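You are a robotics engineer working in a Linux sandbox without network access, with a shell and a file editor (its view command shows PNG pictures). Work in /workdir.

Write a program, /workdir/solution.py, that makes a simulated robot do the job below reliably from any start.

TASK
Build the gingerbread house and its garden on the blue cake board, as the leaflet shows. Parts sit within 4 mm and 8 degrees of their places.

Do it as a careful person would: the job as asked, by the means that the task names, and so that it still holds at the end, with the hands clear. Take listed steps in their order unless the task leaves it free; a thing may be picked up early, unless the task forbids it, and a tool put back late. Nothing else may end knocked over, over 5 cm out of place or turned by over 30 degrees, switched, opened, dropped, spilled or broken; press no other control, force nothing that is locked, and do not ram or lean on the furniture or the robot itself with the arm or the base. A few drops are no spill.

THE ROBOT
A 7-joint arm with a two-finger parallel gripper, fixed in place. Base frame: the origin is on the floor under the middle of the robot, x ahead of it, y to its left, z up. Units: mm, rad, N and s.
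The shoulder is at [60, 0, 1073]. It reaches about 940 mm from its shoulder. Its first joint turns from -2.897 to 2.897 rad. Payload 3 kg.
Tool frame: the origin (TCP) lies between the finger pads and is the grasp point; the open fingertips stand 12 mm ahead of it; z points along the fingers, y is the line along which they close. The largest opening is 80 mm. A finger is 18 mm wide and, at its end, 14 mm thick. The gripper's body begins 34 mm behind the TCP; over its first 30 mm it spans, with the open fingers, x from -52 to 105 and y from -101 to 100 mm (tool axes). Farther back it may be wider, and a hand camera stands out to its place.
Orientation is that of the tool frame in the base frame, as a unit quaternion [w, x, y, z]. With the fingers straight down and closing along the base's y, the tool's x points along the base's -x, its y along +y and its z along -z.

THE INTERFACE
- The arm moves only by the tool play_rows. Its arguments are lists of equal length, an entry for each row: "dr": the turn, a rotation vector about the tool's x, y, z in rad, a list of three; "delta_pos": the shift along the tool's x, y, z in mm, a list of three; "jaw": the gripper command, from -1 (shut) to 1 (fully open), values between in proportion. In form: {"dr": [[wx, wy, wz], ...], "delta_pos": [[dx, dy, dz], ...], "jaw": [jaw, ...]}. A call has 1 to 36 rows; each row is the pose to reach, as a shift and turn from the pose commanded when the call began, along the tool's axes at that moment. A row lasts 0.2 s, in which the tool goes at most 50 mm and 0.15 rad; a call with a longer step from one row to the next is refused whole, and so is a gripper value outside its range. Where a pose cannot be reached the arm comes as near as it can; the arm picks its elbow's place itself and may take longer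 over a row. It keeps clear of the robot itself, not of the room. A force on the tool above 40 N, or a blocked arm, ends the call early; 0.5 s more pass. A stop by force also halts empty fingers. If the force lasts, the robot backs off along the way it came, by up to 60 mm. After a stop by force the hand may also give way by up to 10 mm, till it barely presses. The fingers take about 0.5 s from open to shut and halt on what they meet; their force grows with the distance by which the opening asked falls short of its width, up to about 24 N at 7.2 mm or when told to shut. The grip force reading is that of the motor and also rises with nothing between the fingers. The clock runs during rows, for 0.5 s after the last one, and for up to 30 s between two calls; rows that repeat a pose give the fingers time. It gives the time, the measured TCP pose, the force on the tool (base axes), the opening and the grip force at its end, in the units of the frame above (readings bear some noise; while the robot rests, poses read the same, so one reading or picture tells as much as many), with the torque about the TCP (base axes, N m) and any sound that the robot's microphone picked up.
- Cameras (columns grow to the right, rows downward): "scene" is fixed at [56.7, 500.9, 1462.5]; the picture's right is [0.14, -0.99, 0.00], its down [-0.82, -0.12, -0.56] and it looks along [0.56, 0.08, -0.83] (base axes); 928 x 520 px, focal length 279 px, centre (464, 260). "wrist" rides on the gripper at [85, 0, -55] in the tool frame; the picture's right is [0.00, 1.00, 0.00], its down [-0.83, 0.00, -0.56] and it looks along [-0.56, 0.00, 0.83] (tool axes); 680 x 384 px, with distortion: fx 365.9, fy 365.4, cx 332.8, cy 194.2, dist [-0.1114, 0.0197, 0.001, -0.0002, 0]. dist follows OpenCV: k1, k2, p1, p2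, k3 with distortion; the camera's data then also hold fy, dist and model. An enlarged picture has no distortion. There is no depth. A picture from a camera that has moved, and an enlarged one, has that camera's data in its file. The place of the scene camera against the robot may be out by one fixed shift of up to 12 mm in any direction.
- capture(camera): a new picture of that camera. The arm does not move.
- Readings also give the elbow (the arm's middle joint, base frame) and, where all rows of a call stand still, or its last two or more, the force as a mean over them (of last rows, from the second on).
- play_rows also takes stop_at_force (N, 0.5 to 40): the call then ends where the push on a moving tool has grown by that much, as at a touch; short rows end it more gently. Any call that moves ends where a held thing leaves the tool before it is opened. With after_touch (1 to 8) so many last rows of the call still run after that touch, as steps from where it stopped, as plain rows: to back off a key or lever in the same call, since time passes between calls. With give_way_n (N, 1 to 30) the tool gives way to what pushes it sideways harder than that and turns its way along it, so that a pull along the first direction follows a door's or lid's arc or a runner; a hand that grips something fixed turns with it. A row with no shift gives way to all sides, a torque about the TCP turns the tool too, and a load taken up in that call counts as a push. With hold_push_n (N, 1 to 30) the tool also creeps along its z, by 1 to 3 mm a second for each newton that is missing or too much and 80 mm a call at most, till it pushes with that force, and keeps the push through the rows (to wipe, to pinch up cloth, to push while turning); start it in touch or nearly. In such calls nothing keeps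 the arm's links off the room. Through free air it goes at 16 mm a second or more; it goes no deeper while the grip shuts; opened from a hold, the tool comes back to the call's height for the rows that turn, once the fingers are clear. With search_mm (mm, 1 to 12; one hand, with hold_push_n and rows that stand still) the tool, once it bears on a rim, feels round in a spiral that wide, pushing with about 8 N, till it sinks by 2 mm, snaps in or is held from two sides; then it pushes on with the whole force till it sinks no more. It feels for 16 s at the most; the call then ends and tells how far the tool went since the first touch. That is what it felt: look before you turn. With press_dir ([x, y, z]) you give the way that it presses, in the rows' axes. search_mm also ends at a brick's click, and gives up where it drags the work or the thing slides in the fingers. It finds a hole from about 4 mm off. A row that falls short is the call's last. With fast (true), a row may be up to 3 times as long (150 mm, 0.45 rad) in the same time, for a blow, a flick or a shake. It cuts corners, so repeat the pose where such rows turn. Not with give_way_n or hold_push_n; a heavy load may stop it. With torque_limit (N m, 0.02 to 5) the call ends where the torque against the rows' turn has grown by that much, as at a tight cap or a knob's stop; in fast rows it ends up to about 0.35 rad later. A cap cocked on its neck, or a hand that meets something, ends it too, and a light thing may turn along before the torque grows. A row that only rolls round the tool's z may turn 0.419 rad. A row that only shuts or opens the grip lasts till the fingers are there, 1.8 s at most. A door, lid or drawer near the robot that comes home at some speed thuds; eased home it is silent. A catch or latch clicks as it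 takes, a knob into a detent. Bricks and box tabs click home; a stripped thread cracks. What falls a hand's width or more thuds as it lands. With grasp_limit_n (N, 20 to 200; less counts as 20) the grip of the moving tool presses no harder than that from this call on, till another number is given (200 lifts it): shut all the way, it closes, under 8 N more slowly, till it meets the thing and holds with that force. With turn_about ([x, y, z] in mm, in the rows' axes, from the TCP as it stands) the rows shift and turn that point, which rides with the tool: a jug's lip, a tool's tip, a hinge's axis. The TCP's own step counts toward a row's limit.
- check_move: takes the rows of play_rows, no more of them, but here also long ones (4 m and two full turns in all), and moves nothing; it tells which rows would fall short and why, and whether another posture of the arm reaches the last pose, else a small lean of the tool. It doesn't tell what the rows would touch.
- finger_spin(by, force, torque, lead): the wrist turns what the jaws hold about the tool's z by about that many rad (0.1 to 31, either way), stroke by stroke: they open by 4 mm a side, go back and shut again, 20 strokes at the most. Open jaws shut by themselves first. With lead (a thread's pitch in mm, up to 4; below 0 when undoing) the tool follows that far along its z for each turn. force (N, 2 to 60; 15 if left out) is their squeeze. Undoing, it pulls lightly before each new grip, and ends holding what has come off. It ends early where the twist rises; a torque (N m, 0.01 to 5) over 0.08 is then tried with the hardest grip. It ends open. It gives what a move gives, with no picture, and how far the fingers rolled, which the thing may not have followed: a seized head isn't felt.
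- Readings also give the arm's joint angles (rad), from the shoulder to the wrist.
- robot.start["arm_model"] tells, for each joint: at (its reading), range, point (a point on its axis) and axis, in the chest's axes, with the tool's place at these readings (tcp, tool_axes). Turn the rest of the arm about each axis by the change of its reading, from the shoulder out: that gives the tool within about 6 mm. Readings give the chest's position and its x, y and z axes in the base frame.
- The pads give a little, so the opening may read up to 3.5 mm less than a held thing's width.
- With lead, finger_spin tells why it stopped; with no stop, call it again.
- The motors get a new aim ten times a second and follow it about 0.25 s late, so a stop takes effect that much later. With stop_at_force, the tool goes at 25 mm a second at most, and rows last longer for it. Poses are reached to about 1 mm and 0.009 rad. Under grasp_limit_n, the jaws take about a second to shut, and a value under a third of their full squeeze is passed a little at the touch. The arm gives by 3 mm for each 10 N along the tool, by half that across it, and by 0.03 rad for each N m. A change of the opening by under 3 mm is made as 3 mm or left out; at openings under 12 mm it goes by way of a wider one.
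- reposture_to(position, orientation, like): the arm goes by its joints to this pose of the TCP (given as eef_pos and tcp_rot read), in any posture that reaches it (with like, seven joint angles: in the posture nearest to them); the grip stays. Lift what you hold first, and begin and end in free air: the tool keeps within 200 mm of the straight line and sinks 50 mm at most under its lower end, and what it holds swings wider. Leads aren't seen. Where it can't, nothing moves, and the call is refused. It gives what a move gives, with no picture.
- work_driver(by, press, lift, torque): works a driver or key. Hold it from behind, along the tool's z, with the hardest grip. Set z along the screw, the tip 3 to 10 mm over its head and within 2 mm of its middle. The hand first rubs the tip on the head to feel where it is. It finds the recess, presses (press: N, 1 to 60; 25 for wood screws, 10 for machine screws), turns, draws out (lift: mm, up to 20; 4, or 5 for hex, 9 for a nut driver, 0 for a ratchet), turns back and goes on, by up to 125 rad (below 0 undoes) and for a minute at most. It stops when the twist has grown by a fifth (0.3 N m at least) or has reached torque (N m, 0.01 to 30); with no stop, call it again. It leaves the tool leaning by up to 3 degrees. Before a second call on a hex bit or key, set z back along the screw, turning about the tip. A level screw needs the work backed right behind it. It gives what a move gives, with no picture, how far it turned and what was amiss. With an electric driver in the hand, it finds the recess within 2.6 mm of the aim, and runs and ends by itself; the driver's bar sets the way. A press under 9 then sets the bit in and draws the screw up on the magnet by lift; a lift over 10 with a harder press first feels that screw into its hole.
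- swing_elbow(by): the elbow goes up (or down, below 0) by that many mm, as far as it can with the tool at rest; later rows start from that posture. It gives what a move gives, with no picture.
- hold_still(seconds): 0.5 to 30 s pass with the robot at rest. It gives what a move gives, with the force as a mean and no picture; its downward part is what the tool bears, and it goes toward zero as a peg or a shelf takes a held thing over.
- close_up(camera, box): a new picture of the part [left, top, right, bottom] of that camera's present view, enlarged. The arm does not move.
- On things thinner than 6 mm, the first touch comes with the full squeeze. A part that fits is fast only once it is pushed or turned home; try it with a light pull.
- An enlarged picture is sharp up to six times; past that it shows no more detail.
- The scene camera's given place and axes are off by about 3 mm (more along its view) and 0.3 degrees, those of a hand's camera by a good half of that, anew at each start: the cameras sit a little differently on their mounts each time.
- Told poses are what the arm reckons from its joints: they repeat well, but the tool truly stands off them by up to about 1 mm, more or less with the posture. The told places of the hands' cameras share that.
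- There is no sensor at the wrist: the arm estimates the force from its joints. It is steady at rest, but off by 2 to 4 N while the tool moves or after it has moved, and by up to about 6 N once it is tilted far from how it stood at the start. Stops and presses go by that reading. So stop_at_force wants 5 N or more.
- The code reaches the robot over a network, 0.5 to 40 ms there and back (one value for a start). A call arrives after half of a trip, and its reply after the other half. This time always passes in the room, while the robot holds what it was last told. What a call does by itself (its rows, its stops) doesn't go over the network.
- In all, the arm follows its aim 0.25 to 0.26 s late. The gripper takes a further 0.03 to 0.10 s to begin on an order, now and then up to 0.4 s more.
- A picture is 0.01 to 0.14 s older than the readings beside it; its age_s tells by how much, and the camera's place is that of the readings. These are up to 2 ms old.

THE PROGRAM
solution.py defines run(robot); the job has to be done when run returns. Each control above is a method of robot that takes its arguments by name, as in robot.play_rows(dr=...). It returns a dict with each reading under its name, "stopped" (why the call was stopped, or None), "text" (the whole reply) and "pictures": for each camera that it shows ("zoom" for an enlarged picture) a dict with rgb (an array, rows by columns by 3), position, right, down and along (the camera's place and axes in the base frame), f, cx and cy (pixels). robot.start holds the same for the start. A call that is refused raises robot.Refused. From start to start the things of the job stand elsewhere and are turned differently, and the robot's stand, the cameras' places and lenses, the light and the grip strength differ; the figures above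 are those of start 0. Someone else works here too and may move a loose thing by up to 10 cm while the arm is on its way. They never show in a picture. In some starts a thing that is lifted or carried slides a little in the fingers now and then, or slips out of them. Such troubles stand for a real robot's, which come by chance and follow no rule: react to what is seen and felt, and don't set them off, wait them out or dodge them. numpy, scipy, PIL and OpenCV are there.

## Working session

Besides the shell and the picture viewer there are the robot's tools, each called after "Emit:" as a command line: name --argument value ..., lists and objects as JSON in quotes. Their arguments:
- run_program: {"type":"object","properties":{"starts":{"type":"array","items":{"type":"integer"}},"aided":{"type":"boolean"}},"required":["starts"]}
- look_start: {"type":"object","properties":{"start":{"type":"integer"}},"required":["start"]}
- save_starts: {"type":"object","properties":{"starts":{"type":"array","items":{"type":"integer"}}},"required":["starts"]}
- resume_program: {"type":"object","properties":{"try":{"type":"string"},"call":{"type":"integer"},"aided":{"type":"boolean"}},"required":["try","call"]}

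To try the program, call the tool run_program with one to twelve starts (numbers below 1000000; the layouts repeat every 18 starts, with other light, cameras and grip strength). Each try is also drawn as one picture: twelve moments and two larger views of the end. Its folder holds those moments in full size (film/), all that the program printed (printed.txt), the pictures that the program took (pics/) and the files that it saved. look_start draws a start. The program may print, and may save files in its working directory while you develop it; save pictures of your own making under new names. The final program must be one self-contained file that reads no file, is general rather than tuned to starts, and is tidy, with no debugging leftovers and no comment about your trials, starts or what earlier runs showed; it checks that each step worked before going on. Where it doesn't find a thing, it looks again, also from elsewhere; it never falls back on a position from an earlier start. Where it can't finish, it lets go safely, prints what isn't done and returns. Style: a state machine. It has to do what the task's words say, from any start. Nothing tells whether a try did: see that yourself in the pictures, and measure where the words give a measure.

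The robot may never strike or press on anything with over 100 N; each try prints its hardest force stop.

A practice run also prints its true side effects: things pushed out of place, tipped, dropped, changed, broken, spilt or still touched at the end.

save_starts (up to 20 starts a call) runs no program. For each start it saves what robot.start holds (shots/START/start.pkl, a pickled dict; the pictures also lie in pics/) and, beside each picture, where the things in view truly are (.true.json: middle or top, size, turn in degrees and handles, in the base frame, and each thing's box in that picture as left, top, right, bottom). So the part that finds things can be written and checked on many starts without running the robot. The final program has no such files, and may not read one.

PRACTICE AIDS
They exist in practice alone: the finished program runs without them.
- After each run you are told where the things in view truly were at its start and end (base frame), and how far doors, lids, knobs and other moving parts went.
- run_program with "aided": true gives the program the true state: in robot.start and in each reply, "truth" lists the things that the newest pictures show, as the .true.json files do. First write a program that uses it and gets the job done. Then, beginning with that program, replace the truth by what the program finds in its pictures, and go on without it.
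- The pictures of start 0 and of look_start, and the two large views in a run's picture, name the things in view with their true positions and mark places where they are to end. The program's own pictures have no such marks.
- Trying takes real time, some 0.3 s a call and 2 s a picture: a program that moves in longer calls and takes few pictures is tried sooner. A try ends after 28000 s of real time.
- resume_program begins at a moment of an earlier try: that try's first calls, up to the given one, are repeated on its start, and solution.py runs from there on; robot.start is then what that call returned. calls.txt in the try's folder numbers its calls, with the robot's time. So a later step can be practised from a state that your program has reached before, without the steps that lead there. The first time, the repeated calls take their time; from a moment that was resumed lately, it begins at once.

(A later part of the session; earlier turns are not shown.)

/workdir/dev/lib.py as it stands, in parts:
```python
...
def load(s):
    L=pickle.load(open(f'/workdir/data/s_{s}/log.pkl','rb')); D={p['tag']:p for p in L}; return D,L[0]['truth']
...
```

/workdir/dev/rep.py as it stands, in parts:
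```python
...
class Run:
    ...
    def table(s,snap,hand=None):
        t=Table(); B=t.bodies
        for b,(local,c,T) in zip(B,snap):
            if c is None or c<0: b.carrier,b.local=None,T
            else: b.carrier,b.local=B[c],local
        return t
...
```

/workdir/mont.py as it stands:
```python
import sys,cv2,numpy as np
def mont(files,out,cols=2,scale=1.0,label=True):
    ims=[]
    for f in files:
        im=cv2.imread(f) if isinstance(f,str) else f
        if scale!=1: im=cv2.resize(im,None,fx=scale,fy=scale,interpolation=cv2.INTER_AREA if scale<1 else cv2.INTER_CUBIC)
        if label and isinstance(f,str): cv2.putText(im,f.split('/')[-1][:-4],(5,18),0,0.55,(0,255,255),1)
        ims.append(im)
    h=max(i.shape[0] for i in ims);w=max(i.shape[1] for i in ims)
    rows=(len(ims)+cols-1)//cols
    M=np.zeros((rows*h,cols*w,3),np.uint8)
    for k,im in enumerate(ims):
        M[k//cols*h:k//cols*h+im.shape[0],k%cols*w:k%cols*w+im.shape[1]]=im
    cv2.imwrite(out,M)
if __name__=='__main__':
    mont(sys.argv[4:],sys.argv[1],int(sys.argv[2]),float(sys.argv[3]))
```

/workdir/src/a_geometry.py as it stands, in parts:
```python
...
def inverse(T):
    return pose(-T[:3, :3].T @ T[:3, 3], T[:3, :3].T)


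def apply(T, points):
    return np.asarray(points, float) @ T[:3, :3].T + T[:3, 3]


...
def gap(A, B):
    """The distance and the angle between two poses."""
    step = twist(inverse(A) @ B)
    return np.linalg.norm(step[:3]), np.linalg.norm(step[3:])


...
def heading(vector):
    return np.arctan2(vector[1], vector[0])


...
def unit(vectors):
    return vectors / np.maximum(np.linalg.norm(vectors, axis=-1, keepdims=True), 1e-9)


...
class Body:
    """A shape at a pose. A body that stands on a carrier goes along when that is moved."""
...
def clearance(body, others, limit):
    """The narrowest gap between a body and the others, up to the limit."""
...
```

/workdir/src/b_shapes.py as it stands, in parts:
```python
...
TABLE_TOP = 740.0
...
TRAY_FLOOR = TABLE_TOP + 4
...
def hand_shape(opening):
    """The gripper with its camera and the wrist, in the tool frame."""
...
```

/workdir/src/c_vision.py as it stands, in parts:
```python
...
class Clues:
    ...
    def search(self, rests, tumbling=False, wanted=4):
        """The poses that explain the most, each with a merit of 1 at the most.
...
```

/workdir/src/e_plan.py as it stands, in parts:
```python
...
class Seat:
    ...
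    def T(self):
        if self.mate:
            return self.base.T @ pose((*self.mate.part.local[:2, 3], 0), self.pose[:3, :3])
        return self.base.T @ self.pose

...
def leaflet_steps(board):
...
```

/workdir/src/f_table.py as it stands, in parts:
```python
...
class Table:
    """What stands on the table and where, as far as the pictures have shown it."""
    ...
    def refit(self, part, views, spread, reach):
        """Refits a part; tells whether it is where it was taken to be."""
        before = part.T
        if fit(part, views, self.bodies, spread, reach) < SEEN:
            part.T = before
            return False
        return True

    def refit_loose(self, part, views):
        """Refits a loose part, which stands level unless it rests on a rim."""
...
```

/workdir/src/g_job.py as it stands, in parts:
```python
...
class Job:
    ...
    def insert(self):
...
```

View /workdir/m.png

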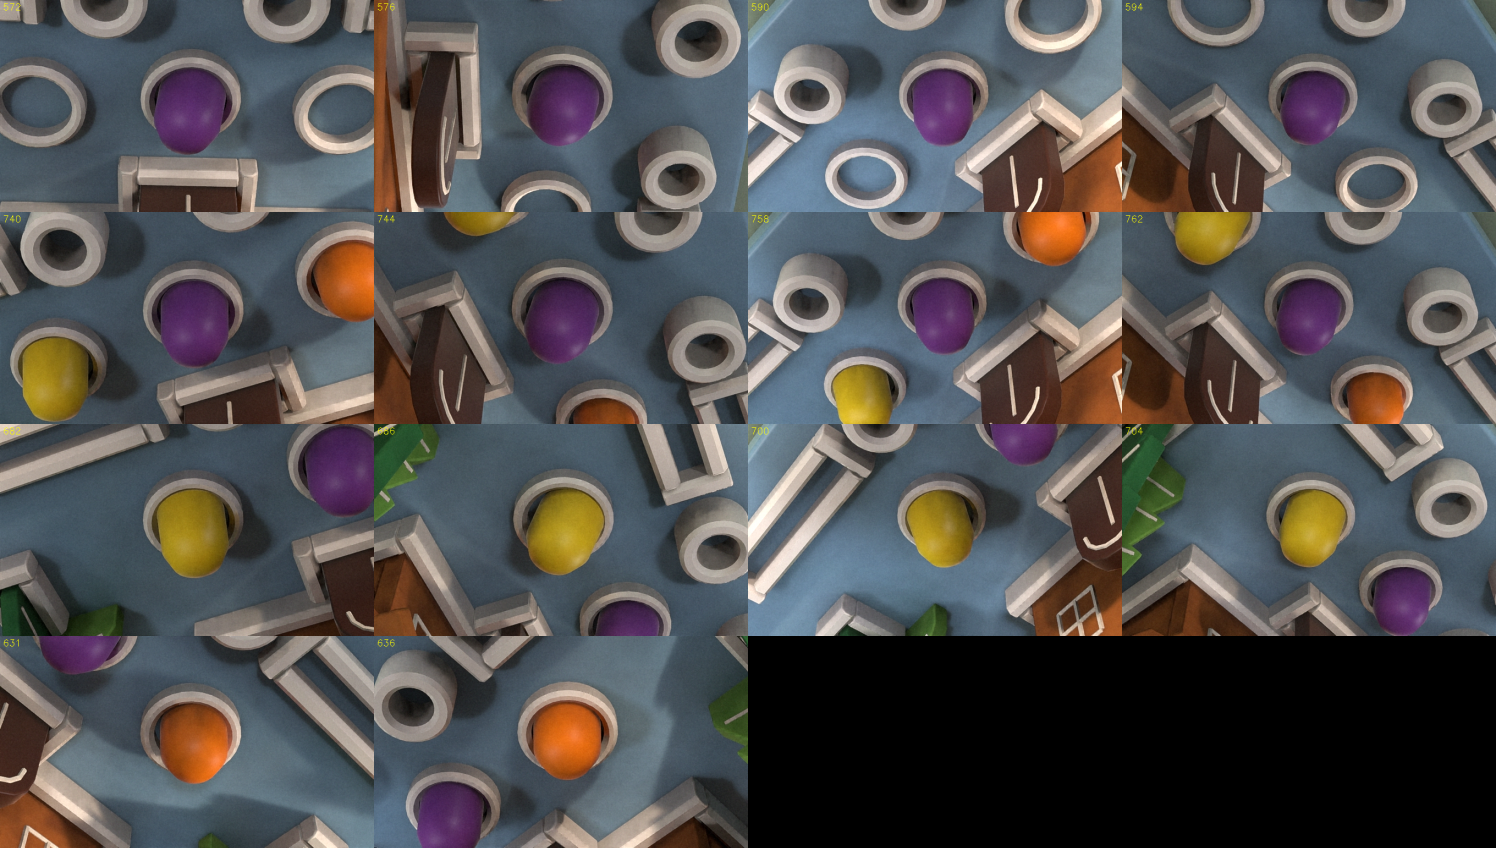

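```bash
cd /workdir; ls runs | sed 's/_.*//' | uniq -c | tail -8; cat dev/lib.py | head -60; cat > dev/g1.py <<'E'
from rep import *
rows=[]
for d in sorted(glob.glob('/workdir/runs/04[234]_*')):
    if not os.path.exists(d+'/log.pkl'): continue
    L=pickle.load(open(d+'/log.pkl','rb'))
    S=[(i,e) for i,e in enumerate(L) if e[0]=='state']
    names=[getattr(b,'name','') for b in Table().bodies] if not rows else names
    nb=0; pickz=None
    for k,(i,e) in enumerate(S):
        p=e[3]['plan']
        if not p: continue
        pi=p['part']+5
        if 'gumdrop' not in names[pi]: continue
        if e[1]=='approach': nb=0
        if e[1]=='back_off': nb+=1
        if e[1]=='lift':
            f=[x for x in L[:i] if x[0]=='fit' and x[2]==pi][-1]; pickT=f[9][pi][2]
        if e[1]=='release' and p['seat']>0:
            B=e[3]['snap'][1][2]; held=e[3]['snap'][pi][2]
            seat=[s for st in leaflet_steps(Body(None,B)) for s in st][p['seat']]
            off=(inverse(seat.T)@held)[:3,3]
            after=S[k+2][1]; B2=after[3]['snap'][1][2]; G=after[3]['snap'][pi][2]
            loc=inverse(B2@seat.pose)@G
            cen=apply(loc,(0,0,10.55))-[0,0,10.55]
            tool=inverse(B)@held@p['grip']['pose']
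            view=-tool[:3,0]; yaw=np.degrees(heading(view))
            print('%s %-6s nb%d %-6s pickz %.1f boardz %.1f off %5.1f %5.1f %4.1f | cen %5.1f %5.1f %5.1f lean %5.1f %5.1f | view %4.0f tilt %2.0f'%(d[-12:],names[pi][:6],nb,after[1],pickT[2,3]-744,B[2,3]-754,*off,*cen,*np.degrees(loc[:2,2]),yaw,np.degrees(np.arccos(-tool[2,2]))))
            rows.append(1)
E
./py g1.py
```

```text
      6 037
     12 038
      6 039
     12 040
      1 041
     12 042
     12 043
     12 044
import sys,pickle,time,glob; sys.path[:0]=['/workdir']
from mont import mont
import importlib.util
def build(files=None):
    fs=sorted(glob.glob('/workdir/src/*.py')) if files is None else files
    return '\n'.join(open(f).read() for f in fs)
for f in sorted(glob.glob('/workdir/src/*.py')): exec(compile(open(f).read(),f,'exec'))
def rT(T): t=twist(T); return np.r_[np.round(t[:3],1),np.round(np.degrees(t[3:]),1)].tolist()
def load(s):
    L=pickle.load(open(f'/workdir/data/s_{s}/log.pkl','rb')); D={p['tag']:p for p in L}; return D,L[0]['truth']
def overlay(view,bodies,others=(),s=1,gain=1.2):
    im=cv2.resize(np.clip(view.rgb[:,:,::-1]*gain,0,255).astype(np.uint8),None,fx=s,fy=s)
    for b in bodies:
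        m=Marks(view,b,list(bodies)+list(others),2)
        for i,p in enumerate(m.pixels):
            good=(m.qualities[i]*(np.abs(m.offsets[i])<max(0.6,m.scale[i]))).max()>0.3
            cv2.circle(im,tuple(np.round((p*s-0.5)*16).astype(int)),12,((0,255,0) if m.weights[i]>.5 else (255,255,0)) if good else (0,0,255),-1,cv2.LINE_AA,4)
    return im
042_start201 purple nb0 choose pickz 0.6 boardz 0.9 off   0.4   0.6  2.0 | cen   0.1  -0.4   0.5 lean  -0.3  -3.0 | view   90 tilt 22
042_start201 orange nb0 choose pickz 0.6 boardz 0.8 off  -0.2   0.7  1.9 | cen  -0.4  -0.4   0.0 lean   1.2  -2.1 | view   90 tilt 22
042_start201 yellow nb0 choose pickz 1.0 boardz 1.0 off   0.5   0.0  1.9 | cen   0.3  -0.5   0.5 lean   0.8  -0.4 | view   90 tilt 22
042_start202 orange nb0 choose pickz 1.3 boardz 0.5 off   0.3  -0.7  2.1 | cen  -0.2   0.9   0.0 lean   2.0   0.2 | view   90 tilt 22
042_start202 yellow nb0 choose pickz 0.5 boardz 0.6 off  -0.2   0.3  2.0 | cen  -0.8  -0.2   0.2 lean   1.0  -0.2 | view   90 tilt 22
042_start202 purple nb0 choose pickz 0.9 boardz 0.7 off  -0.2  -0.2  1.8 | cen  -0.5   0.0  -0.1 lean   0.1  -2.4 | view   90 tilt 22
042_start208 purple nb0 choose pickz -3.0 boardz 0.7 off  -0.5   0.0  2.3 | cen  -0.3   0.6   0.5 lean  -1.7  -1.5 | view   90 tilt 22
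042_start208 orange nb0 choose pickz 0.2 boardz 0.2 off   0.3   0.4  2.4 | cen   0.3   0.1  -0.2 lean   0.9  -0.7 | view   90 tilt 22
042_start208 yellow nb0 choose pickz -3.8 boardz 0.4 off  -0.5   0.1  1.8 | cen  -0.2  -0.2   0.4 lean   0.6  -0.6 | view   90 tilt 22
042_start212 purple nb0 choose pickz -3.3 boardz 0.3 off  -0.2   0.3  1.2 | cen   0.0   0.3   0.4 lean  -1.5   0.0 | view   90 tilt 22
042_start212 orange nb0 choose pickz 0.6 boardz -0.0 off  -0.1  -0.5  1.8 | cen  -0.2  -0.0   0.2 lean   1.4  -0.4 | view   90 tilt 22
042_start212 yellow nb0 choose pickz -3.5 boardz -0.1 off  -0.4   0.0  2.4 | cen  -0.2   0.4  -0.1 lean  -0.6  -1.7 | view   90 tilt 22
042_start213 purple nb0 choose pickz 1.7 boardz -0.0 off   0.2   0.1  2.9 | cen   0.1   0.9  -0.2 lean  -1.0   0.3 | view   90 tilt 22
042_start213 orange nb0 choose pickz -2.9 boardz 0.7 off  -0.1  -0.5  1.7 | cen   0.0   0.9  -0.2 lean   1.2  -3.5 | view   90 tilt 22
042_start213 yellow nb0 choose pickz -3.0 boardz 1.2 off  -0.5   0.5  1.3 | cen   0.0   0.9  -0.3 lean  -0.8   0.4 | view   90 tilt 22
042_start214 purple nb0 choose pickz 1.0 boardz 0.5 off  -0.2  -0.2  2.6 | cen  -0.6   0.4  -0.4 lean   0.9  -0.2 | view   90 tilt 22
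042_start214 orange nb0 choose pickz 0.4 boardz 0.3 off   0.3   0.4  2.5 | cen  -0.3   0.0  -0.4 lean   0.6  -2.5 | view   90 tilt 22
042_start214 yellow nb0 choose pickz -0.1 boardz 0.5 off  -0.6   0.5  3.2 | cen  -0.3  -0.3   0.0 lean   0.7  -2.4 | view   90 tilt 22
042_start215 purple nb0 choose pickz 1.0 boardz 1.1 off  -0.9  -0.1  0.6 | cen  -0.8  -0.1   0.7 lean   2.1  -0.9 | view   90 tilt 22
042_start215 orange nb0 choose pickz 1.2 boardz 0.8 off   0.2   0.2  2.0 | cen   0.2  -0.4   0.7 lean  -0.4   0.7 | view   90 tilt 22
042_start215 yellow nb0 choose pickz -2.4 boardz 0.9 off  -0.3   0.1  2.7 | cen   0.1   0.8   0.7 lean   0.0  -1.2 | view   90 tilt 22
042_start216 orange nb0 choose pickz 0.8 boardz 0.7 off   0.4  -0.3  2.9 | cen   0.1   0.0   0.1 lean   1.5  -0.1 | view   90 tilt 22
042_start216 purple nb0 choose pickz 0.5 boardz 0.7 off  -0.1  -0.1  2.3 | cen  -0.4   0.3   0.2 lean   0.7  -2.0 | view   90 tilt 22
042_start216 yellow nb0 choose pickz 1.4 boardz 0.7 off   0.3   0.2  3.8 | cen   0.2   0.5   0.1 lean   2.0   0.6 | view   90 tilt 22
042_start217 purple nb0 choose pickz 1.3 boardz 0.7 off   0.5  -0.6  2.7 | cen  -0.1  -0.1   0.3 lean  -0.6  -3.5 | view   90 tilt 22
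042_start217 orange nb0 choose pickz 1.4 boardz 0.5 off  -0.6  -0.7  1.5 | cen  -0.7  -0.3   0.1 lean   0.6  -1.6 | view   90 tilt 22
042_start217 yellow nb0 choose pickz 1.9 boardz 0.7 off   0.0   0.4  2.5 | cen   0.1   0.9   0.6 lean   1.1  -0.3 | view   90 tilt 22
042_start218 yellow nb0 choose pickz 1.1 boardz 0.6 off   0.1   0.9  2.1 | cen  -0.1  -0.2  -0.0 lean   1.3  -2.3 | view   90 tilt 22
042_start218 purple nb0 choose pickz 1.2 boardz 0.3 off  -0.1  -0.1  2.5 | cen  -0.6  -0.6   0.5 lean   0.3  -1.4 | view   90 tilt 22
042_start218 orange nb0 choose pickz 1.2 boardz 0.7 off   0.6   0.1  1.7 | cen  -0.1  -0.6   0.2 lean   0.3  -2.8 | view   90 tilt 22
042_start219 purple nb0 choose pickz 1.5 boardz 0.7 off  -0.3  -0.2  2.3 | cen  -0.2   1.0   0.3 lean   0.5  -2.0 | view   90 tilt 22
042_start219 orange nb0 choose pickz 1.8 boardz 0.6 off  -0.0  -0.0  2.8 | cen   0.3   0.8  -0.1 lean   1.3  -1.2 | view   90 tilt 22
042_start219 yellow nb0 choose pickz 0.9 boardz 0.8 off   0.3   0.8  1.5 | cen   0.0   0.5   0.5 lean   1.1  -0.6 | view   90 tilt 22
042_start220 orange nb0 seek   pickz 1.8 boardz 0.8 off  -0.4  -0.7  3.6 | cen  -0.1  -0.6   1.8 lean   2.7 -12.9 | view   90 tilt 22
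042_start220 yellow nb0 choose pickz 0.5 boardz 0.6 off  -0.3   0.1  2.3 | cen   0.4   0.9  -0.0 lean   0.0   1.6 | view   90 tilt 22
042_start220 purple nb1 choose pickz 1.1 boardz 1.2 off  -0.4  -0.0  1.6 | cen  -0.0   1.0   0.1 lean   1.7   1.5 | view   90 tilt 22
042_start220 orange nb1 seek   pickz -1.4 boardz 1.2 off   0.4  -0.1  4.5 | cen  -0.0  -0.1   2.5 lean   3.5  10.4 | view   90 tilt 22
042_start220 orange nb0 seek   pickz 1.6 boardz 1.0 off  -0.4  -1.1  3.4 | cen  -0.1  -0.7   2.5 lean   0.2 -13.1 | view   90 tilt 22
042_start220 orange nb0 choose pickz 0.1 boardz 1.3 off  -0.2   0.4  2.1 | cen   0.2   0.5   0.3 lean  -0.2   1.0 | view   90 tilt 22
043_start201 purple nb0 choose pickz 1.4 boardz 0.9 off   0.1   0.4  2.0 | cen  -0.1  -0.4   0.4 lean   0.1  -0.7 | view   90 tilt 22
043_start201 orange nb0 choose pickz 1.1 boardz 0.9 off   0.1  -0.1  2.4 | cen   0.2  -0.3   0.4 lean   0.6  -0.7 | view   90 tilt 22
043_start201 yellow nb0 choose pickz 1.2 boardz 0.7 off   0.2   0.6  2.3 | cen   0.3  -0.5   0.5 lean   0.7   0.2 | view   90 tilt 22
043_start213 orange nb0 choose pickz -2.7 boardz 0.5 off   0.2  -0.5  2.8 | cen   0.2   0.7   0.2 lean   0.4   0.1 | view   90 tilt 22
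043_start213 yellow nb0 choose pickz -3.9 boardz 0.6 off  -0.5  -0.2  2.4 | cen  -0.2  -0.4   0.1 lean   1.3   1.0 | view   90 tilt 22
043_start213 purple nb1 choose pickz 1.1 boardz 0.8 off   0.2  -0.3  2.0 | cen   0.4   0.5   0.0 lean  -0.8  -0.5 | view   90 tilt 22
043_start215 purple nb0 choose pickz 1.3 boardz 0.9 off  -0.4   1.1  2.3 | cen   0.2   0.8   0.3 lean   1.0  -0.9 | view   90 tilt 22
043_start215 orange nb0 choose pickz 0.9 boardz 0.9 off   0.3   0.0  2.0 | cen   0.1  -0.2   0.2 lean  -0.5  -1.1 | view   90 tilt 22
043_start215 yellow nb0 choose pickz -2.9 boardz 1.0 off  -0.0  -0.2  2.3 | cen   0.2   0.1   0.5 lean   0.0  -1.2 | view   90 tilt 22
043_start216 purple nb0 choose pickz 0.5 boardz 0.3 off   0.1  -0.2  1.4 | cen   0.1   0.5   0.6 lean   2.1  -0.1 | view   90 tilt 22
043_start216 orange nb0 choose pickz 1.5 boardz 0.6 off   0.6  -0.1  2.5 | cen   0.4   0.9   0.3 lean   1.4  -2.6 | view   90 tilt 22
043_start216 yellow nb0 choose pickz 1.6 boardz 0.5 off   0.6  -0.2  2.4 | cen   0.4   0.8   0.2 lean   2.3   0.2 | view   90 tilt 22
043_start218 yellow nb3 seek   pickz 0.9 boardz 0.6 off   0.2   1.5  1.8 | cen  -0.5   0.0   0.9 lean   2.3  -0.5 | view   90 tilt 22
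043_start218 purple nb0 choose pickz 1.6 boardz 0.4 off   0.3  -0.5  2.0 | cen   0.1   0.1  -0.0 lean   1.7  -1.5 | view   90 tilt 22
043_start218 orange nb0 choose pickz 1.1 boardz 0.7 off   0.0   0.4  1.9 | cen  -0.2  -0.6   0.2 lean   0.6  -1.7 | view   90 tilt 22
043_start218 yellow nb0 choose pickz 11.5 boardz -0.0 off   0.4  -0.7  2.4 | cen   0.4  -0.3   0.1 lean   0.8  -2.0 | view  -90 tilt 22
043_start219 purple nb0 choose pickz 0.5 boardz 0.8 off   0.2  -0.2  1.4 | cen  -0.3  -0.3   0.4 lean   0.6   0.2 | view   90 tilt 22
043_start219 orange nb0 choose pickz 1.2 boardz 0.8 off  -0.1   1.0  1.3 | cen   0.0   0.6  -0.1 lean  -0.1  -2.0 | view   90 tilt 22
043_start219 yellow nb0 choose pickz 1.4 boardz 0.4 off  -0.2   0.5  2.4 | cen  -0.4   0.6   0.3 lean   1.4  -0.2 | view   90 tilt 22
043_start220 orange nb2 seek   pickz 2.5 boardz 0.8 off  -0.9  -1.5  2.9 | cen  -0.2  -0.2   3.1 lean  -2.3 -16.5 | view   90 tilt 22
043_start220 yellow nb2 seek   pickz 2.1 boardz 0.7 off  -0.8  -1.3  2.7 | cen  -0.0  -0.5   2.8 lean   0.1 -11.3 | view   90 tilt 22
043_start220 purple nb0 choose pickz 1.5 boardz 1.2 off   0.3  -0.0  2.3 | cen   0.4   0.9   0.2 lean   1.0  -0.5 | view   90 tilt 22
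043_start220 orange nb0 choose pickz 1.5 boardz 0.9 off  -0.6  -0.4  1.9 | cen  -0.3   1.0  -0.2 lean   1.2  -0.3 | view   90 tilt 22
043_start220 yellow nb0 seek   pickz 1.5 boardz 0.8 off  -0.2  -1.2  3.0 | cen   0.1  -0.8   2.3 lean  -0.0 -10.3 | view   90 tilt 22
043_start220 yellow nb0 choose pickz 12.6 boardz 0.9 off   0.7   0.6  2.0 | cen   0.7   0.4  -0.2 lean   1.2  -1.8 | view   91 tilt 22
043_start221 purple nb0 choose pickz -3.4 boardz 0.7 off   0.2  -0.6  2.3 | cen  -0.4  -0.0  -0.2 lean   1.3  -2.1 | view   90 tilt 22
043_start221 yellow nb0 choose pickz 0.3 boardz 0.7 off   0.6  -0.3  2.0 | cen   0.3  -0.2  -0.1 lean   0.1   0.1 | view   90 tilt 22
043_start221 orange nb0 choose pickz 0.8 boardz 0.8 off   0.4  -0.0  2.3 | cen   0.0   0.6  -0.3 lean  -1.7   1.6 | view   90 tilt 22
043_start222 purple nb0 choose pickz -1.1 boardz 1.0 off   0.0  -0.4  2.8 | cen  -0.1  -0.6   0.5 lean   1.6  -1.2 | view   90 tilt 22
043_start222 yellow nb0 choose pickz 2.4 boardz 1.1 off  -0.3  -0.1  1.9 | cen  -0.3   0.9   0.3 lean   1.2  -1.6 | view   90 tilt 22
043_start222 orange nb0 choose pickz 1.4 boardz 0.8 off  -1.2   0.3  2.9 | cen  -1.0  -0.2   0.6 lean   0.4  -3.0 | view   90 tilt 22
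043_start223 purple nb0 choose pickz 1.4 boardz 0.6 off   0.1  -0.2  2.2 | cen  -0.1   0.6   0.2 lean  -0.2  -1.0 | view   90 tilt 22
043_start223 yellow nb0 choose pickz 1.6 boardz 0.6 off   0.2   0.2  2.4 | cen  -0.0   0.4   0.7 lean  -0.5  -0.2 | view   90 tilt 22
043_start223 orange nb0 choose pickz 1.2 boardz 0.6 off  -0.2  -0.2  1.7 | cen  -0.2   0.3   0.1 lean   0.2  -0.8 | view   90 tilt 22
043_start224 purple nb0 choose pickz 0.9 boardz 0.7 off  -0.4   0.3  1.5 | cen  -0.1   0.5  -0.0 lean   0.3  -2.1 | view   90 tilt 22
043_start224 yellow nb0 choose pickz 0.6 boardz 0.5 off  -0.1  -0.5  1.2 | cen   0.3  -0.4   0.5 lean   0.1  -3.0 | view   90 tilt 22
043_start224 orange nb0 choose pickz 0.9 boardz 0.7 off   0.1  -0.2  1.8 | cen  -0.0   0.1   0.6 lean  -0.2   1.2 | view  -90 tilt 30
043_start225 purple nb0 choose pickz 1.2 boardz 0.7 off   0.1   0.0  1.8 | cen  -0.0   0.0   0.1 lean   0.1  -0.2 | view   90 tilt 22
043_start225 yellow nb0 choose pickz -3.6 boardz 0.5 off  -0.1  -0.1  2.7 | cen  -0.4  -0.3   0.2 lean   1.5  -0.4 | view   90 tilt 22
043_start225 orange nb0 choose pickz 1.2 boardz 0.6 off  -0.2  -0.3  2.1 | cen  -0.6   0.1  -0.2 lean   1.1  -0.5 | view   90 tilt 22
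044_start138 purple nb0 choose pickz 0.9 boardz 0.9 off   0.0  -0.2  1.9 | cen   0.2   0.3   0.6 lean  -0.3   1.7 | view   90 tilt 22
044_start138 orange nb0 choose pickz 1.1 boardz 0.7 off   0.3   0.6  1.8 | cen  -0.0   0.3   0.1 lean   0.5   1.2 | view   90 tilt 22
044_start138 yellow nb0 choose pickz 0.9 boardz 1.0 off  -0.2   0.2  2.2 | cen  -0.1  -0.0   0.5 lean   0.5  -0.4 | view   90 tilt 22
044_start208 purple nb0 choose pickz -3.4 boardz 0.7 off  -0.2   0.1  2.1 | cen  -0.1  -0.1   0.1 lean  -0.5  -2.4 | view   90 tilt 22
044_start208 yellow nb0 choose pickz -2.7 boardz 0.3 off   0.7   0.5  2.6 | cen   0.6   0.8  -0.2 lean   1.4  -2.8 | view   90 tilt 22
044_start208 orange nb0 choose pickz 0.5 boardz 0.4 off   0.4   0.3  1.5 | cen   0.2   0.7  -0.1 lean   0.2  -1.0 | view   90 tilt 22
044_start220 orange nb2 seek   pickz 1.8 boardz 0.9 off  -0.6  -1.2  3.1 | cen  -0.1  -0.5   2.6 lean   0.4 -14.7 | view   90 tilt 22
044_start220 yellow nb1 choose pickz 1.5 boardz 0.9 off  -0.6  -0.3  1.7 | cen   0.0   0.9   0.2 lean   1.1  -0.4 | view   90 tilt 22
044_start220 purple nb0 choose pickz 0.7 boardz 1.2 off  -0.2   0.3  2.4 | cen  -0.2   0.3   0.3 lean   1.8  -1.5 | view   90 tilt 22
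044_start220 orange nb0 choose pickz 1.3 boardz 1.1 off  -0.8  -0.3  0.7 | cen  -0.1   1.0  -0.2 lean   1.5  -0.4 | view   90 tilt 22
044_start226 purple nb0 choose pickz -2.6 boardz 0.2 off   0.3  -0.2  1.9 | cen   0.2   0.7   0.5 lean  -0.3   0.2 | view   90 tilt 22
044_start226 orange nb0 choose pickz 1.4 boardz 0.6 off   0.2  -0.2  2.5 | cen  -0.1   1.1   0.1 lean   0.0  -1.3 | view   90 tilt 22
044_start226 yellow nb0 choose pickz -2.9 boardz 0.5 off   0.6   0.2  2.8 | cen   0.7   0.8   0.2 lean   0.4  -2.7 | view   90 tilt 22
044_start227 purple nb0 choose pickz 0.9 boardz 1.1 off  -0.7  -0.2  2.3 | cen  -0.6  -0.3   0.2 lean  -1.0  -2.5 | view   90 tilt 22
044_start227 orange nb0 choose pickz 1.5 boardz 0.7 off   0.6   0.3  2.6 | cen  -0.4   0.8   0.0 lean  -0.2  -1.9 | view   90 tilt 22
044_start227 yellow nb0 choose pickz 0.9 boardz 0.9 off  -0.1   0.2  2.8 | cen  -0.1  -0.3   0.3 lean   1.2   0.5 | view   90 tilt 22
044_start228 purple nb0 choose pickz 1.6 boardz 1.0 off   0.3   0.2  2.4 | cen  -0.1   0.9   0.3 lean   0.3   0.5 | view   90 tilt 22
044_start228 orange nb0 choose pickz 0.7 boardz 0.7 off   0.2  -0.0  2.6 | cen   0.5  -0.2   0.4 lean  -1.7  -0.4 | view   90 tilt 22
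044_start228 yellow nb0 choose pickz 1.0 boardz 0.8 off  -0.4   0.3  2.8 | cen  -0.0  -0.9   0.3 lean   0.4  -0.4 | view   90 tilt 22
044_start229 purple nb0 choose pickz 1.5 boardz 0.9 off  -0.0  -0.3  2.5 | cen  -0.2  -0.4   0.3 lean   1.5  -1.9 | view   90 tilt 22
044_start229 yellow nb0 choose pickz 1.9 boardz 0.9 off   0.0  -0.1  1.9 | cen  -0.3   0.8   0.6 lean   1.1  -0.2 | view   90 tilt 22
044_start229 orange nb0 choose pickz 1.4 boardz 0.9 off  -0.2   0.3  1.3 | cen  -0.6   0.3   0.1 lean   0.8  -0.8 | view   90 tilt 22
044_start230 purple nb0 choose pickz -2.7 boardz 0.6 off   0.1  -0.7  1.7 | cen   0.1  -0.2  -0.1 lean   0.5   0.7 | view   90 tilt 22
044_start230 orange nb0 choose pickz 1.3 boardz 0.6 off   0.3  -0.2  1.9 | cen  -0.2   0.9   0.1 lean   0.8  -1.8 | view   90 tilt 22
044_start230 yellow nb0 choose pickz -3.5 boardz 0.6 off   0.3  -0.4  2.4 | cen   0.2  -0.2   0.1 lean  -2.1  -0.4 | view   90 tilt 22
044_start231 purple nb1 choose pickz 0.9 boardz 1.1 off  -0.1   0.2  1.3 | cen  -0.3  -0.4   0.4 lean   0.2  -2.4 | view   90 tilt 22
044_start231 orange nb0 choose pickz -2.7 boardz 0.9 off  -0.5  -0.1  1.6 | cen  -0.4  -0.5   0.1 lean   0.7  -0.1 | view   90 tilt 22
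044_start231 yellow nb0 choose pickz -2.5 boardz 1.1 off   0.0   0.3  1.8 | cen  -0.2  -0.1   0.4 lean   0.4  -0.9 | view   90 tilt 22
044_start232 purple nb3 seek   pickz -0.0 boardz 0.5 off  -0.4   1.8  2.1 | cen   0.7   0.5   1.6 lean   5.5   4.1 | view   90 tilt 22
044_start232 orange nb0 choose pickz 0.4 boardz 0.3 off  -0.1   0.3  2.2 | cen  -0.6  -0.5   0.1 lean   2.3  -1.7 | view   90 tilt 22
044_start232 yellow nb1 seek   pickz -0.2 boardz 0.7 off   0.1   0.7  2.7 | cen  -0.0   0.8   2.3 lean   1.6  15.1 | view   90 tilt 22
044_start232 purple nb0 seek   pickz 11.7 boardz 0.3 off   0.1   0.6  2.5 | cen   0.1   1.3   1.3 lean   2.4   7.8 | view   90 tilt 30
044_start233 purple nb0 choose pickz 0.9 boardz 0.6 off  -0.2  -0.1  1.7 | cen  -0.1   1.0  -0.1 lean   1.6  -2.2 | view   90 tilt 22
044_start233 orange nb0 choose pickz 1.9 boardz 0.6 off   0.4  -1.6  2.7 | cen   0.3   0.7  -0.0 lean  -1.7  -0.8 | view   90 tilt 22
044_start233 yellow nb0 choose pickz -2.3 boardz 0.6 off  -0.2  -0.0  1.8 | cen   0.2   1.0   0.3 lean   0.2   0.1 | view   90 tilt 22
044_start234 orange nb0 choose pickz 0.5 boardz 0.5 off   0.5  -0.1  1.6 | cen  -0.0  -0.3   0.4 lean   2.7  -0.2 | view   90 tilt 22
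044_start234 purple nb0 choose pickz 0.9 boardz 0.8 off  -0.4  -0.1  2.0 | cen  -0.4   0.2   0.5 lean   0.8  -0.4 | view   90 tilt 22
044_start234 yellow nb0 choose pickz 1.6 boardz 0.6 off   0.0  -0.2  2.3 | cen  -0.0   0.7   0.7 lean   1.7  -0.7 | view   90 tilt 22
```

```bash
cd /workdir; ./py g1.py > /tmp/g1.txt; cat > /tmp/g2.py <<'E'
import numpy as np,re
R=[]
for l in open('/tmp/g1.txt'):
    w=l.replace('|',' ').split()
    run,nb,st=w[0],int(w[2][2:]),w[3]; pz,bz=float(w[5]),float(w[7]); off=list(map(float,w[9:12])); cen=list(map(float,w[13:16])); lean=list(map(float,w[17:19])); view=float(w[20])
    if pz>5 or view<0 or abs(pz+1.2)<0.3: continue
    tab=pz<-1.5; pz+=4*tab
    y=cen[1]-np.radians(lean[1])*0
    if st=='seek' and abs(lean[1])>4: y=-np.sign(lean[1])*1.8
    R.append((pz,bz,off[1]*(nb==0),tab,y,nb))
R=np.array(R); print(len(R),R.mean(0),R.std(0))
A=np.c_[np.ones(len(R)),R[:,:4]]; c,*_=np.linalg.lstsq(A,R[:,4],rcond=None); res=R[:,4]-A@c
print(c,res.std(), np.sqrt(np.diag(np.linalg.inv(A.T@A)))*res.std())
E
python3 /tmp/g2.py; grep -h "gumdrop" runs/04[234]_*/trace.txt | grep "fit" | grep err | head -40 | cut -c1-150
```

```text
111 [ 1.08468468  0.6990991  -0.00990991  0.18918919  0.29189189  0.15315315] [0.51275588 0.26114629 0.41567376 0.39165883 0.67612237 0.54024016]
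[-0.54608736  0.80600571 -0.07884279 -0.10726997  0.09394346] 0.530822922121847 [0.17348604 0.10325434 0.20031844 0.12480022 0.1310479 ]
```

```bash
cd /workdir; cat > dev/g3.py <<'E'
from rep import *
import collections
t=Table(); low=[]; wound=collections.Counter(); tot=collections.Counter()
for d in sorted(glob.glob('/workdir/runs/04[234]_*')):
    L=pickle.load(open(d+'/log.pkl','rb')); q=None; st=''; last=None; out=[]
    for e in L:
        if e[0]=='call' and e[4].get('joint angles'): q=e[4]['joint angles']
        if e[0]=='call' and e[2]=='reposture_to': out.append('REPOST@%d'%e[1])
        if e[0]=='state':
            if e[1]=='choose' and q is not None:
                tot['c']+=1
                if abs(q[2])>1.0 or abs(q[4])>1.3: out.append('%d:q1 %.1f q2 %.2f q3 %.1f q5 %.1f'%(e[2],q[0],q[1],q[2],q[4]))
            plan=e[3]['plan']
        if e[0]=='view' and e[8] in('check','seek','examine','scan','approach','carry','survey','find_leaflet','calibrate_camera','back_off') and (last is None or gap(last,e[5])[0]>1):
            last=e[5]
            for b,(local,c,T) in zip(t.bodies,e[9]): b.carrier,b.local=None,T
            hand=Body(hand_shape(round(e[6])),e[5]); others=[b for b,s in zip(t.bodies,e[9]) if s[1]!=-1]
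            c=clearance(hand,others,25)
            if c<25: low.append((round(c,1),e[8],d[-12:],e[1],[getattr(b,'name','?') for b in others if clearance(hand,[b],25)==c][0]))
    print(d[-12:],out)
print(tot)
for s in ('check','seek','examine','scan','approach','carry','survey','find_leaflet','calibrate_camera','back_off'):
    x=sorted(l for l in low if l[1]==s); print(s,len(x),[(l[0],l[2],l[3],l[4]) for l in x[:7]])
E
./py g3.py
```

```text
042_start201 []
042_start202 ['538:q1 1.9 q2 0.11 q3 -1.0 q5 0.2', '615:q1 1.8 q2 -0.08 q3 -1.1 q5 -0.1']
042_start208 []
042_start212 []
042_start213 []
042_start214 []
042_start215 []
042_start216 ['574:q1 2.1 q2 0.12 q3 -1.2 q5 0.2', '616:q1 2.0 q2 0.09 q3 -1.2 q5 0.1']
042_start217 []
042_start218 ['REPOST@803']
042_start219 []
042_start220 ['613:q1 2.8 q2 0.33 q3 -2.0 q5 0.6', '660:q1 1.7 q2 0.15 q3 -1.1 q5 0.2', '711:q1 2.3 q2 -0.09 q3 -1.6 q5 -0.2', '774:q1 2.5 q2 -0.33 q3 -2.2 q5 -0.4']
043_start201 []
043_start213 []
043_start215 []
043_start216 ['545:q1 -1.5 q2 -0.20 q3 2.3 q5 0.2', 'REPOST@623', '670:q1 2.0 q2 0.10 q3 -1.2 q5 0.2']
043_start218 []
043_start219 []
043_start220 ['796:q1 1.8 q2 -0.08 q3 -1.0 q5 -0.1', '1032:q1 -1.0 q2 0.21 q3 1.6 q5 -0.4']
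043_start221 []
043_start222 []
043_start223 []
043_start224 []
043_start225 []
044_start138 ['REPOST@583']
044_start208 []
044_start220 []
044_start226 []
044_start227 []
044_start228 ['REPOST@590']
044_start229 []
044_start230 []
044_start231 []
044_start232 []
044_start233 []
044_start234 ['588:q1 2.1 q2 0.12 q3 -1.2 q5 0.2', '627:q1 2.5 q2 0.05 q3 -1.7 q5 0.1']
Counter({'c': 766})
check 34 [(np.float64(17.0), '042_start218', 810, 'roof'), (np.float64(17.3), '042_start220', 1041, 'roof'), (np.float64(17.3), '043_start220', 657, 'roof'), (np.float64(17.4), '043_start215', 584, 'roof'), (np.float64(17.5), '042_start217', 631, 'roof'), (np.float64(17.6), '042_start213', 582, 'roof'), (np.float64(17.7), '043_start218', 693, 'roof')]
seek 0 []
examine 0 []
scan 0 []
approach 11 [(np.float64(-3.2), '044_start232', 773, 'roof'), (np.float64(-2.7), '044_start232', 833, 'roof'), (np.float64(-2.4), '044_start232', 939, 'roof'), (np.float64(-0.7), '044_start232', 1000, 'roof'), (np.float64(4.7), '044_start232', 801, 'roof'), (np.float64(5.3), '044_start232', 858, 'roof'), (np.float64(5.4), '042_start220', 850, 'roof')]
carry 170 [(np.float64(7.5), '042_start218', 370, 'gable'), (np.float64(7.6), '043_start216', 204, 'gable'), (np.float64(7.7), '043_start201', 542, 'roof'), (np.float64(7.7), '044_start227', 197, 'gable'), (np.float64(7.7), '044_start230', 190, 'gable'), (np.float64(7.7), '044_start231', 191, 'gable'), (np.float64(7.8), '043_start219', 203, 'gable')]
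survey 0 []
find_leaflet 0 []
calibrate_camera 0 []
back_off 54 [(np.float64(7.5), '044_start232', 557, 'roof'), (np.float64(8.2), '044_start232', 536, 'roof'), (np.float64(9.0), '043_start213', 647, 'roof'), (np.float64(9.4), '043_start220', 629, 'roof'), (np.float64(9.6), '044_start220', 562, 'roof'), (np.float64(10.2), '042_start220', 804, 'roof'), (np.float64(11.2), '043_start220', 710, 'roof')]
```

```bash
cd /workdir; cp -r src src_bak12; cat > /tmp/e1.py <<'E'
import sys; sys.path.insert(0,'/workdir/dev'); from sub import sub
sub('f_table',"LOOSE_LEVELS = (TABLE_TOP + 1.3, TRAY_FLOOR + 1.1)  # from close by, every level looks a little high",
 "LOOSE_LEVELS = (TABLE_TOP + 1, TRAY_FLOOR + 1)      # from close by, every level looks a little high")
sub('f_table','''        distance, angle = gap(part.T, free)
        if distance > 3 or angle > 0.07 or not self.refit(part, views, (1, 1, 0.5, 0.003, 0.003, 0.04), 3):
''','''        distance, angle = gap(part.T, free)
        # The pictures tell little of a squat part's lean and height.
        lean, height = (0.16, 0.05) if part.kind.squat else (0.07, 0.5)
        if distance > 3 or angle > lean or not self.refit(part, views, (1, 1, height, 0.003, 0.003, 0.04), 3):
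''')
E
python3 /tmp/e1.py; cat > dev/g4.py <<'E'
from rep import *
names=[getattr(b,'name','') for b in Table().bodies]
rows=[]
for d in sorted(glob.glob('/workdir/runs/04[234]_*')):
    r=Run(d); L=r.L
    S=[(i,e) for i,e in enumerate(L) if e[0]=='state']
    for k,(i,e) in enumerate(S):
        p=e[3]['plan']
        if not p: continue
        pi=p['part']+5
        if 'gumdrop' not in names[pi]: continue
        if e[1]=='approach': nb=0
        if e[1]=='back_off': nb+=1
        if e[1]=='lift':
            F=[x for x in L[:i] if x[0]=='fit' and x[2]==pi]; f=F[-1]; pickT=f[9][pi][2]; dy=None
            if len(f[3])==4 and pickT[2,3]<748:
                t=r.table(F[-3][9] if len(F[-3][3])==2 else F[-2][9]); views=[r.view(j) for j in f[3]]; part=t.bodies[pi]
                t.refit_loose(part,views); v=unit(views[-1].T[:3,2]*[1,1,0])
                dy=(part.centre-apply(pickT,part.shape.centre))@v; nz=part.T[2,3]-744
        if e[1]=='release' and p['seat']>0 and dy is not None:
            B=e[3]['snap'][1][2]; held=e[3]['snap'][pi][2]
            seat=[s for st in leaflet_steps(Body(None,B)) for s in st][p['seat']]
            after=S[k+2][1]; B2=after[3]['snap'][1][2]; G=after[3]['snap'][pi][2]
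            loc=inverse(B2@seat.pose)@G; cen=apply(loc,(0,0,10.55))-[0,0,10.55]; lean=np.degrees(loc[1,2])
            y=-np.sign(lean)*2 if after[1]=='seek' and abs(lean)>4 else cen[1]
            rows.append((y,dy,nz,nb,pickT[2,3]-744))
            if abs(y)>1.5 or abs(dy)>1 or abs((nz+2)%4-2-1)>.2: print(d[-12:],np.round(rows[-1],1))
R=np.array(rows); print(len(R),'old',R[:,0].mean(),R[:,0].std(),'new',(R[:,0]-R[:,1]).mean(),(R[:,0]-R[:,1]).std(),'dy',R[:,1].mean(),R[:,1].std(),np.corrcoef(R[:,0],R[:,1])[0,1])
E
./py g4.py
```

```text
042_start214 [-0.3 -1.2  0.9  0.  -0.1]
042_start220 [2.  0.8 1.  0.  1.8]
042_start220 [-2.  -2.8  0.9  1.  -1.4]
042_start220 [2.  0.7 1.  0.  1.6]
042_start220 [ 0.5 -1.   1.   0.   0.1]
043_start220 [2.  1.5 1.  2.  2.5]
043_start220 [2.  1.1 1.1 2.  2.1]
043_start220 [2.  0.5 1.  0.  1.5]
043_start222 [-0.6  1.6 -3.   0.  -1.1]
043_start222 [0.9 1.4 1.  0.  2.4]
044_start220 [2.  0.9 1.  2.  1.8]
044_start232 [-2.  -1.4  1.   3.  -0. ]
044_start232 [-2.  -1.4  1.   1.  -0.2]
114 old 0.2700187211189832 0.7419692857743931 new 0.20205266250655826 0.6093532234564478 dy 0.06796605861242491 0.62299300146885 0.6136696277297806
```

```bash
cd /workdir; python3 - <<'E'
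import glob,re,collections
rows=collections.defaultdict(list)
for f in sorted(glob.glob('/workdir/runs/0[34]*/trace.txt')):
    L=open(f).read().split('\n'); park=False
    for i,l in enumerate(L):
        if l.startswith('APPROACH'): park='try 0' in l
        if l.startswith('RELEASE') and not park:
            m=re.search(r'real\d+ (.*) off \[(\S+) (\S+) (\S+)\|',l); z=float(m.group(4))
            nxt=[x for x in L[i+1:i+40] if re.match(r'(SEEK|CHOOSE)',x)]
            rows[m.group(1).split()[-1]].append((z,nxt[0][:4] if nxt else '?',f.split('/')[3]))
for k,v in rows.items():
    print(k,len(v),sorted(collections.Counter((round(r[0]),r[1][0]) for r in v).items()), [(r[0],r[2]) for r in v if r[1]=='SEEK' and k!='gumdrop'])
E
```

```text
gable 160 [((-2, 'C'), 1), ((-1, 'C'), 1), ((0, 'C'), 98), ((1, 'C'), 58), ((2, 'C'), 2)] []
wall 150 [((-13, 'C'), 1), ((-12, 'C'), 1), ((-4, 'C'), 2), ((-3, 'C'), 2), ((-1, 'C'), 4), ((0, 'C'), 99), ((1, 'C'), 32), ((2, 'C'), 3), ((3, 'C'), 3), ((4, 'C'), 3)] []
door 73 [((-1, 'C'), 5), ((0, 'C'), 48), ((1, 'C'), 17), ((2, 'C'), 1), ((3, 'C'), 1), ((4, 'C'), 1)] []
roof 154 [((0, 'C'), 60), ((1, 'C'), 84), ((1, 'S'), 1), ((2, 'C'), 7), ((2, 'S'), 2)] [(1.6, '037_start120'), (1.2, '039_start145'), (2.5, '039_start145')]
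chimney 75 [((-3, 'S'), 1), ((-2, 'S'), 2), ((-1, 'C'), 2), ((0, 'C'), 40), ((0, 'S'), 2), ((1, 'C'), 22), ((2, 'C'), 6)] [(-1.9, '037_start120'), (-1.5, '037_start123'), (-0.3, '039_start142'), (-2.8, '039_start145'), (0.1, '039_start146')]
tree 279 [((-1, 'C'), 5), ((0, 'C'), 173), ((1, 'C'), 98), ((1, 'S'), 1), ((2, 'C'), 2)] [(0.7, '039_start145')]
gumdrop 272 [((1, 'C'), 21), ((2, 'C'), 159), ((2, 'S'), 4), ((3, 'C'), 47), ((3, 'S'), 7), ((4, 'C'), 21), ((4, 'S'), 12), ((5, 'C'), 1)] []
fence 140 [((0, 'C'), 17), ((1, 'C'), 93), ((2, 'C'), 27), ((3, 'C'), 1), ((4, 'C'), 1), ((5, 'S'), 1)] [(5.0, '044_start226')]
stick 138 [((-2, 'C'), 5), ((-2, 'S'), 1), ((-1, 'C'), 35), ((0, 'C'), 65), ((1, 'C'), 16), ((2, 'C'), 10), ((3, 'C'), 3), ((4, 'C'), 3)] [(-1.6, '043_start220')]
```

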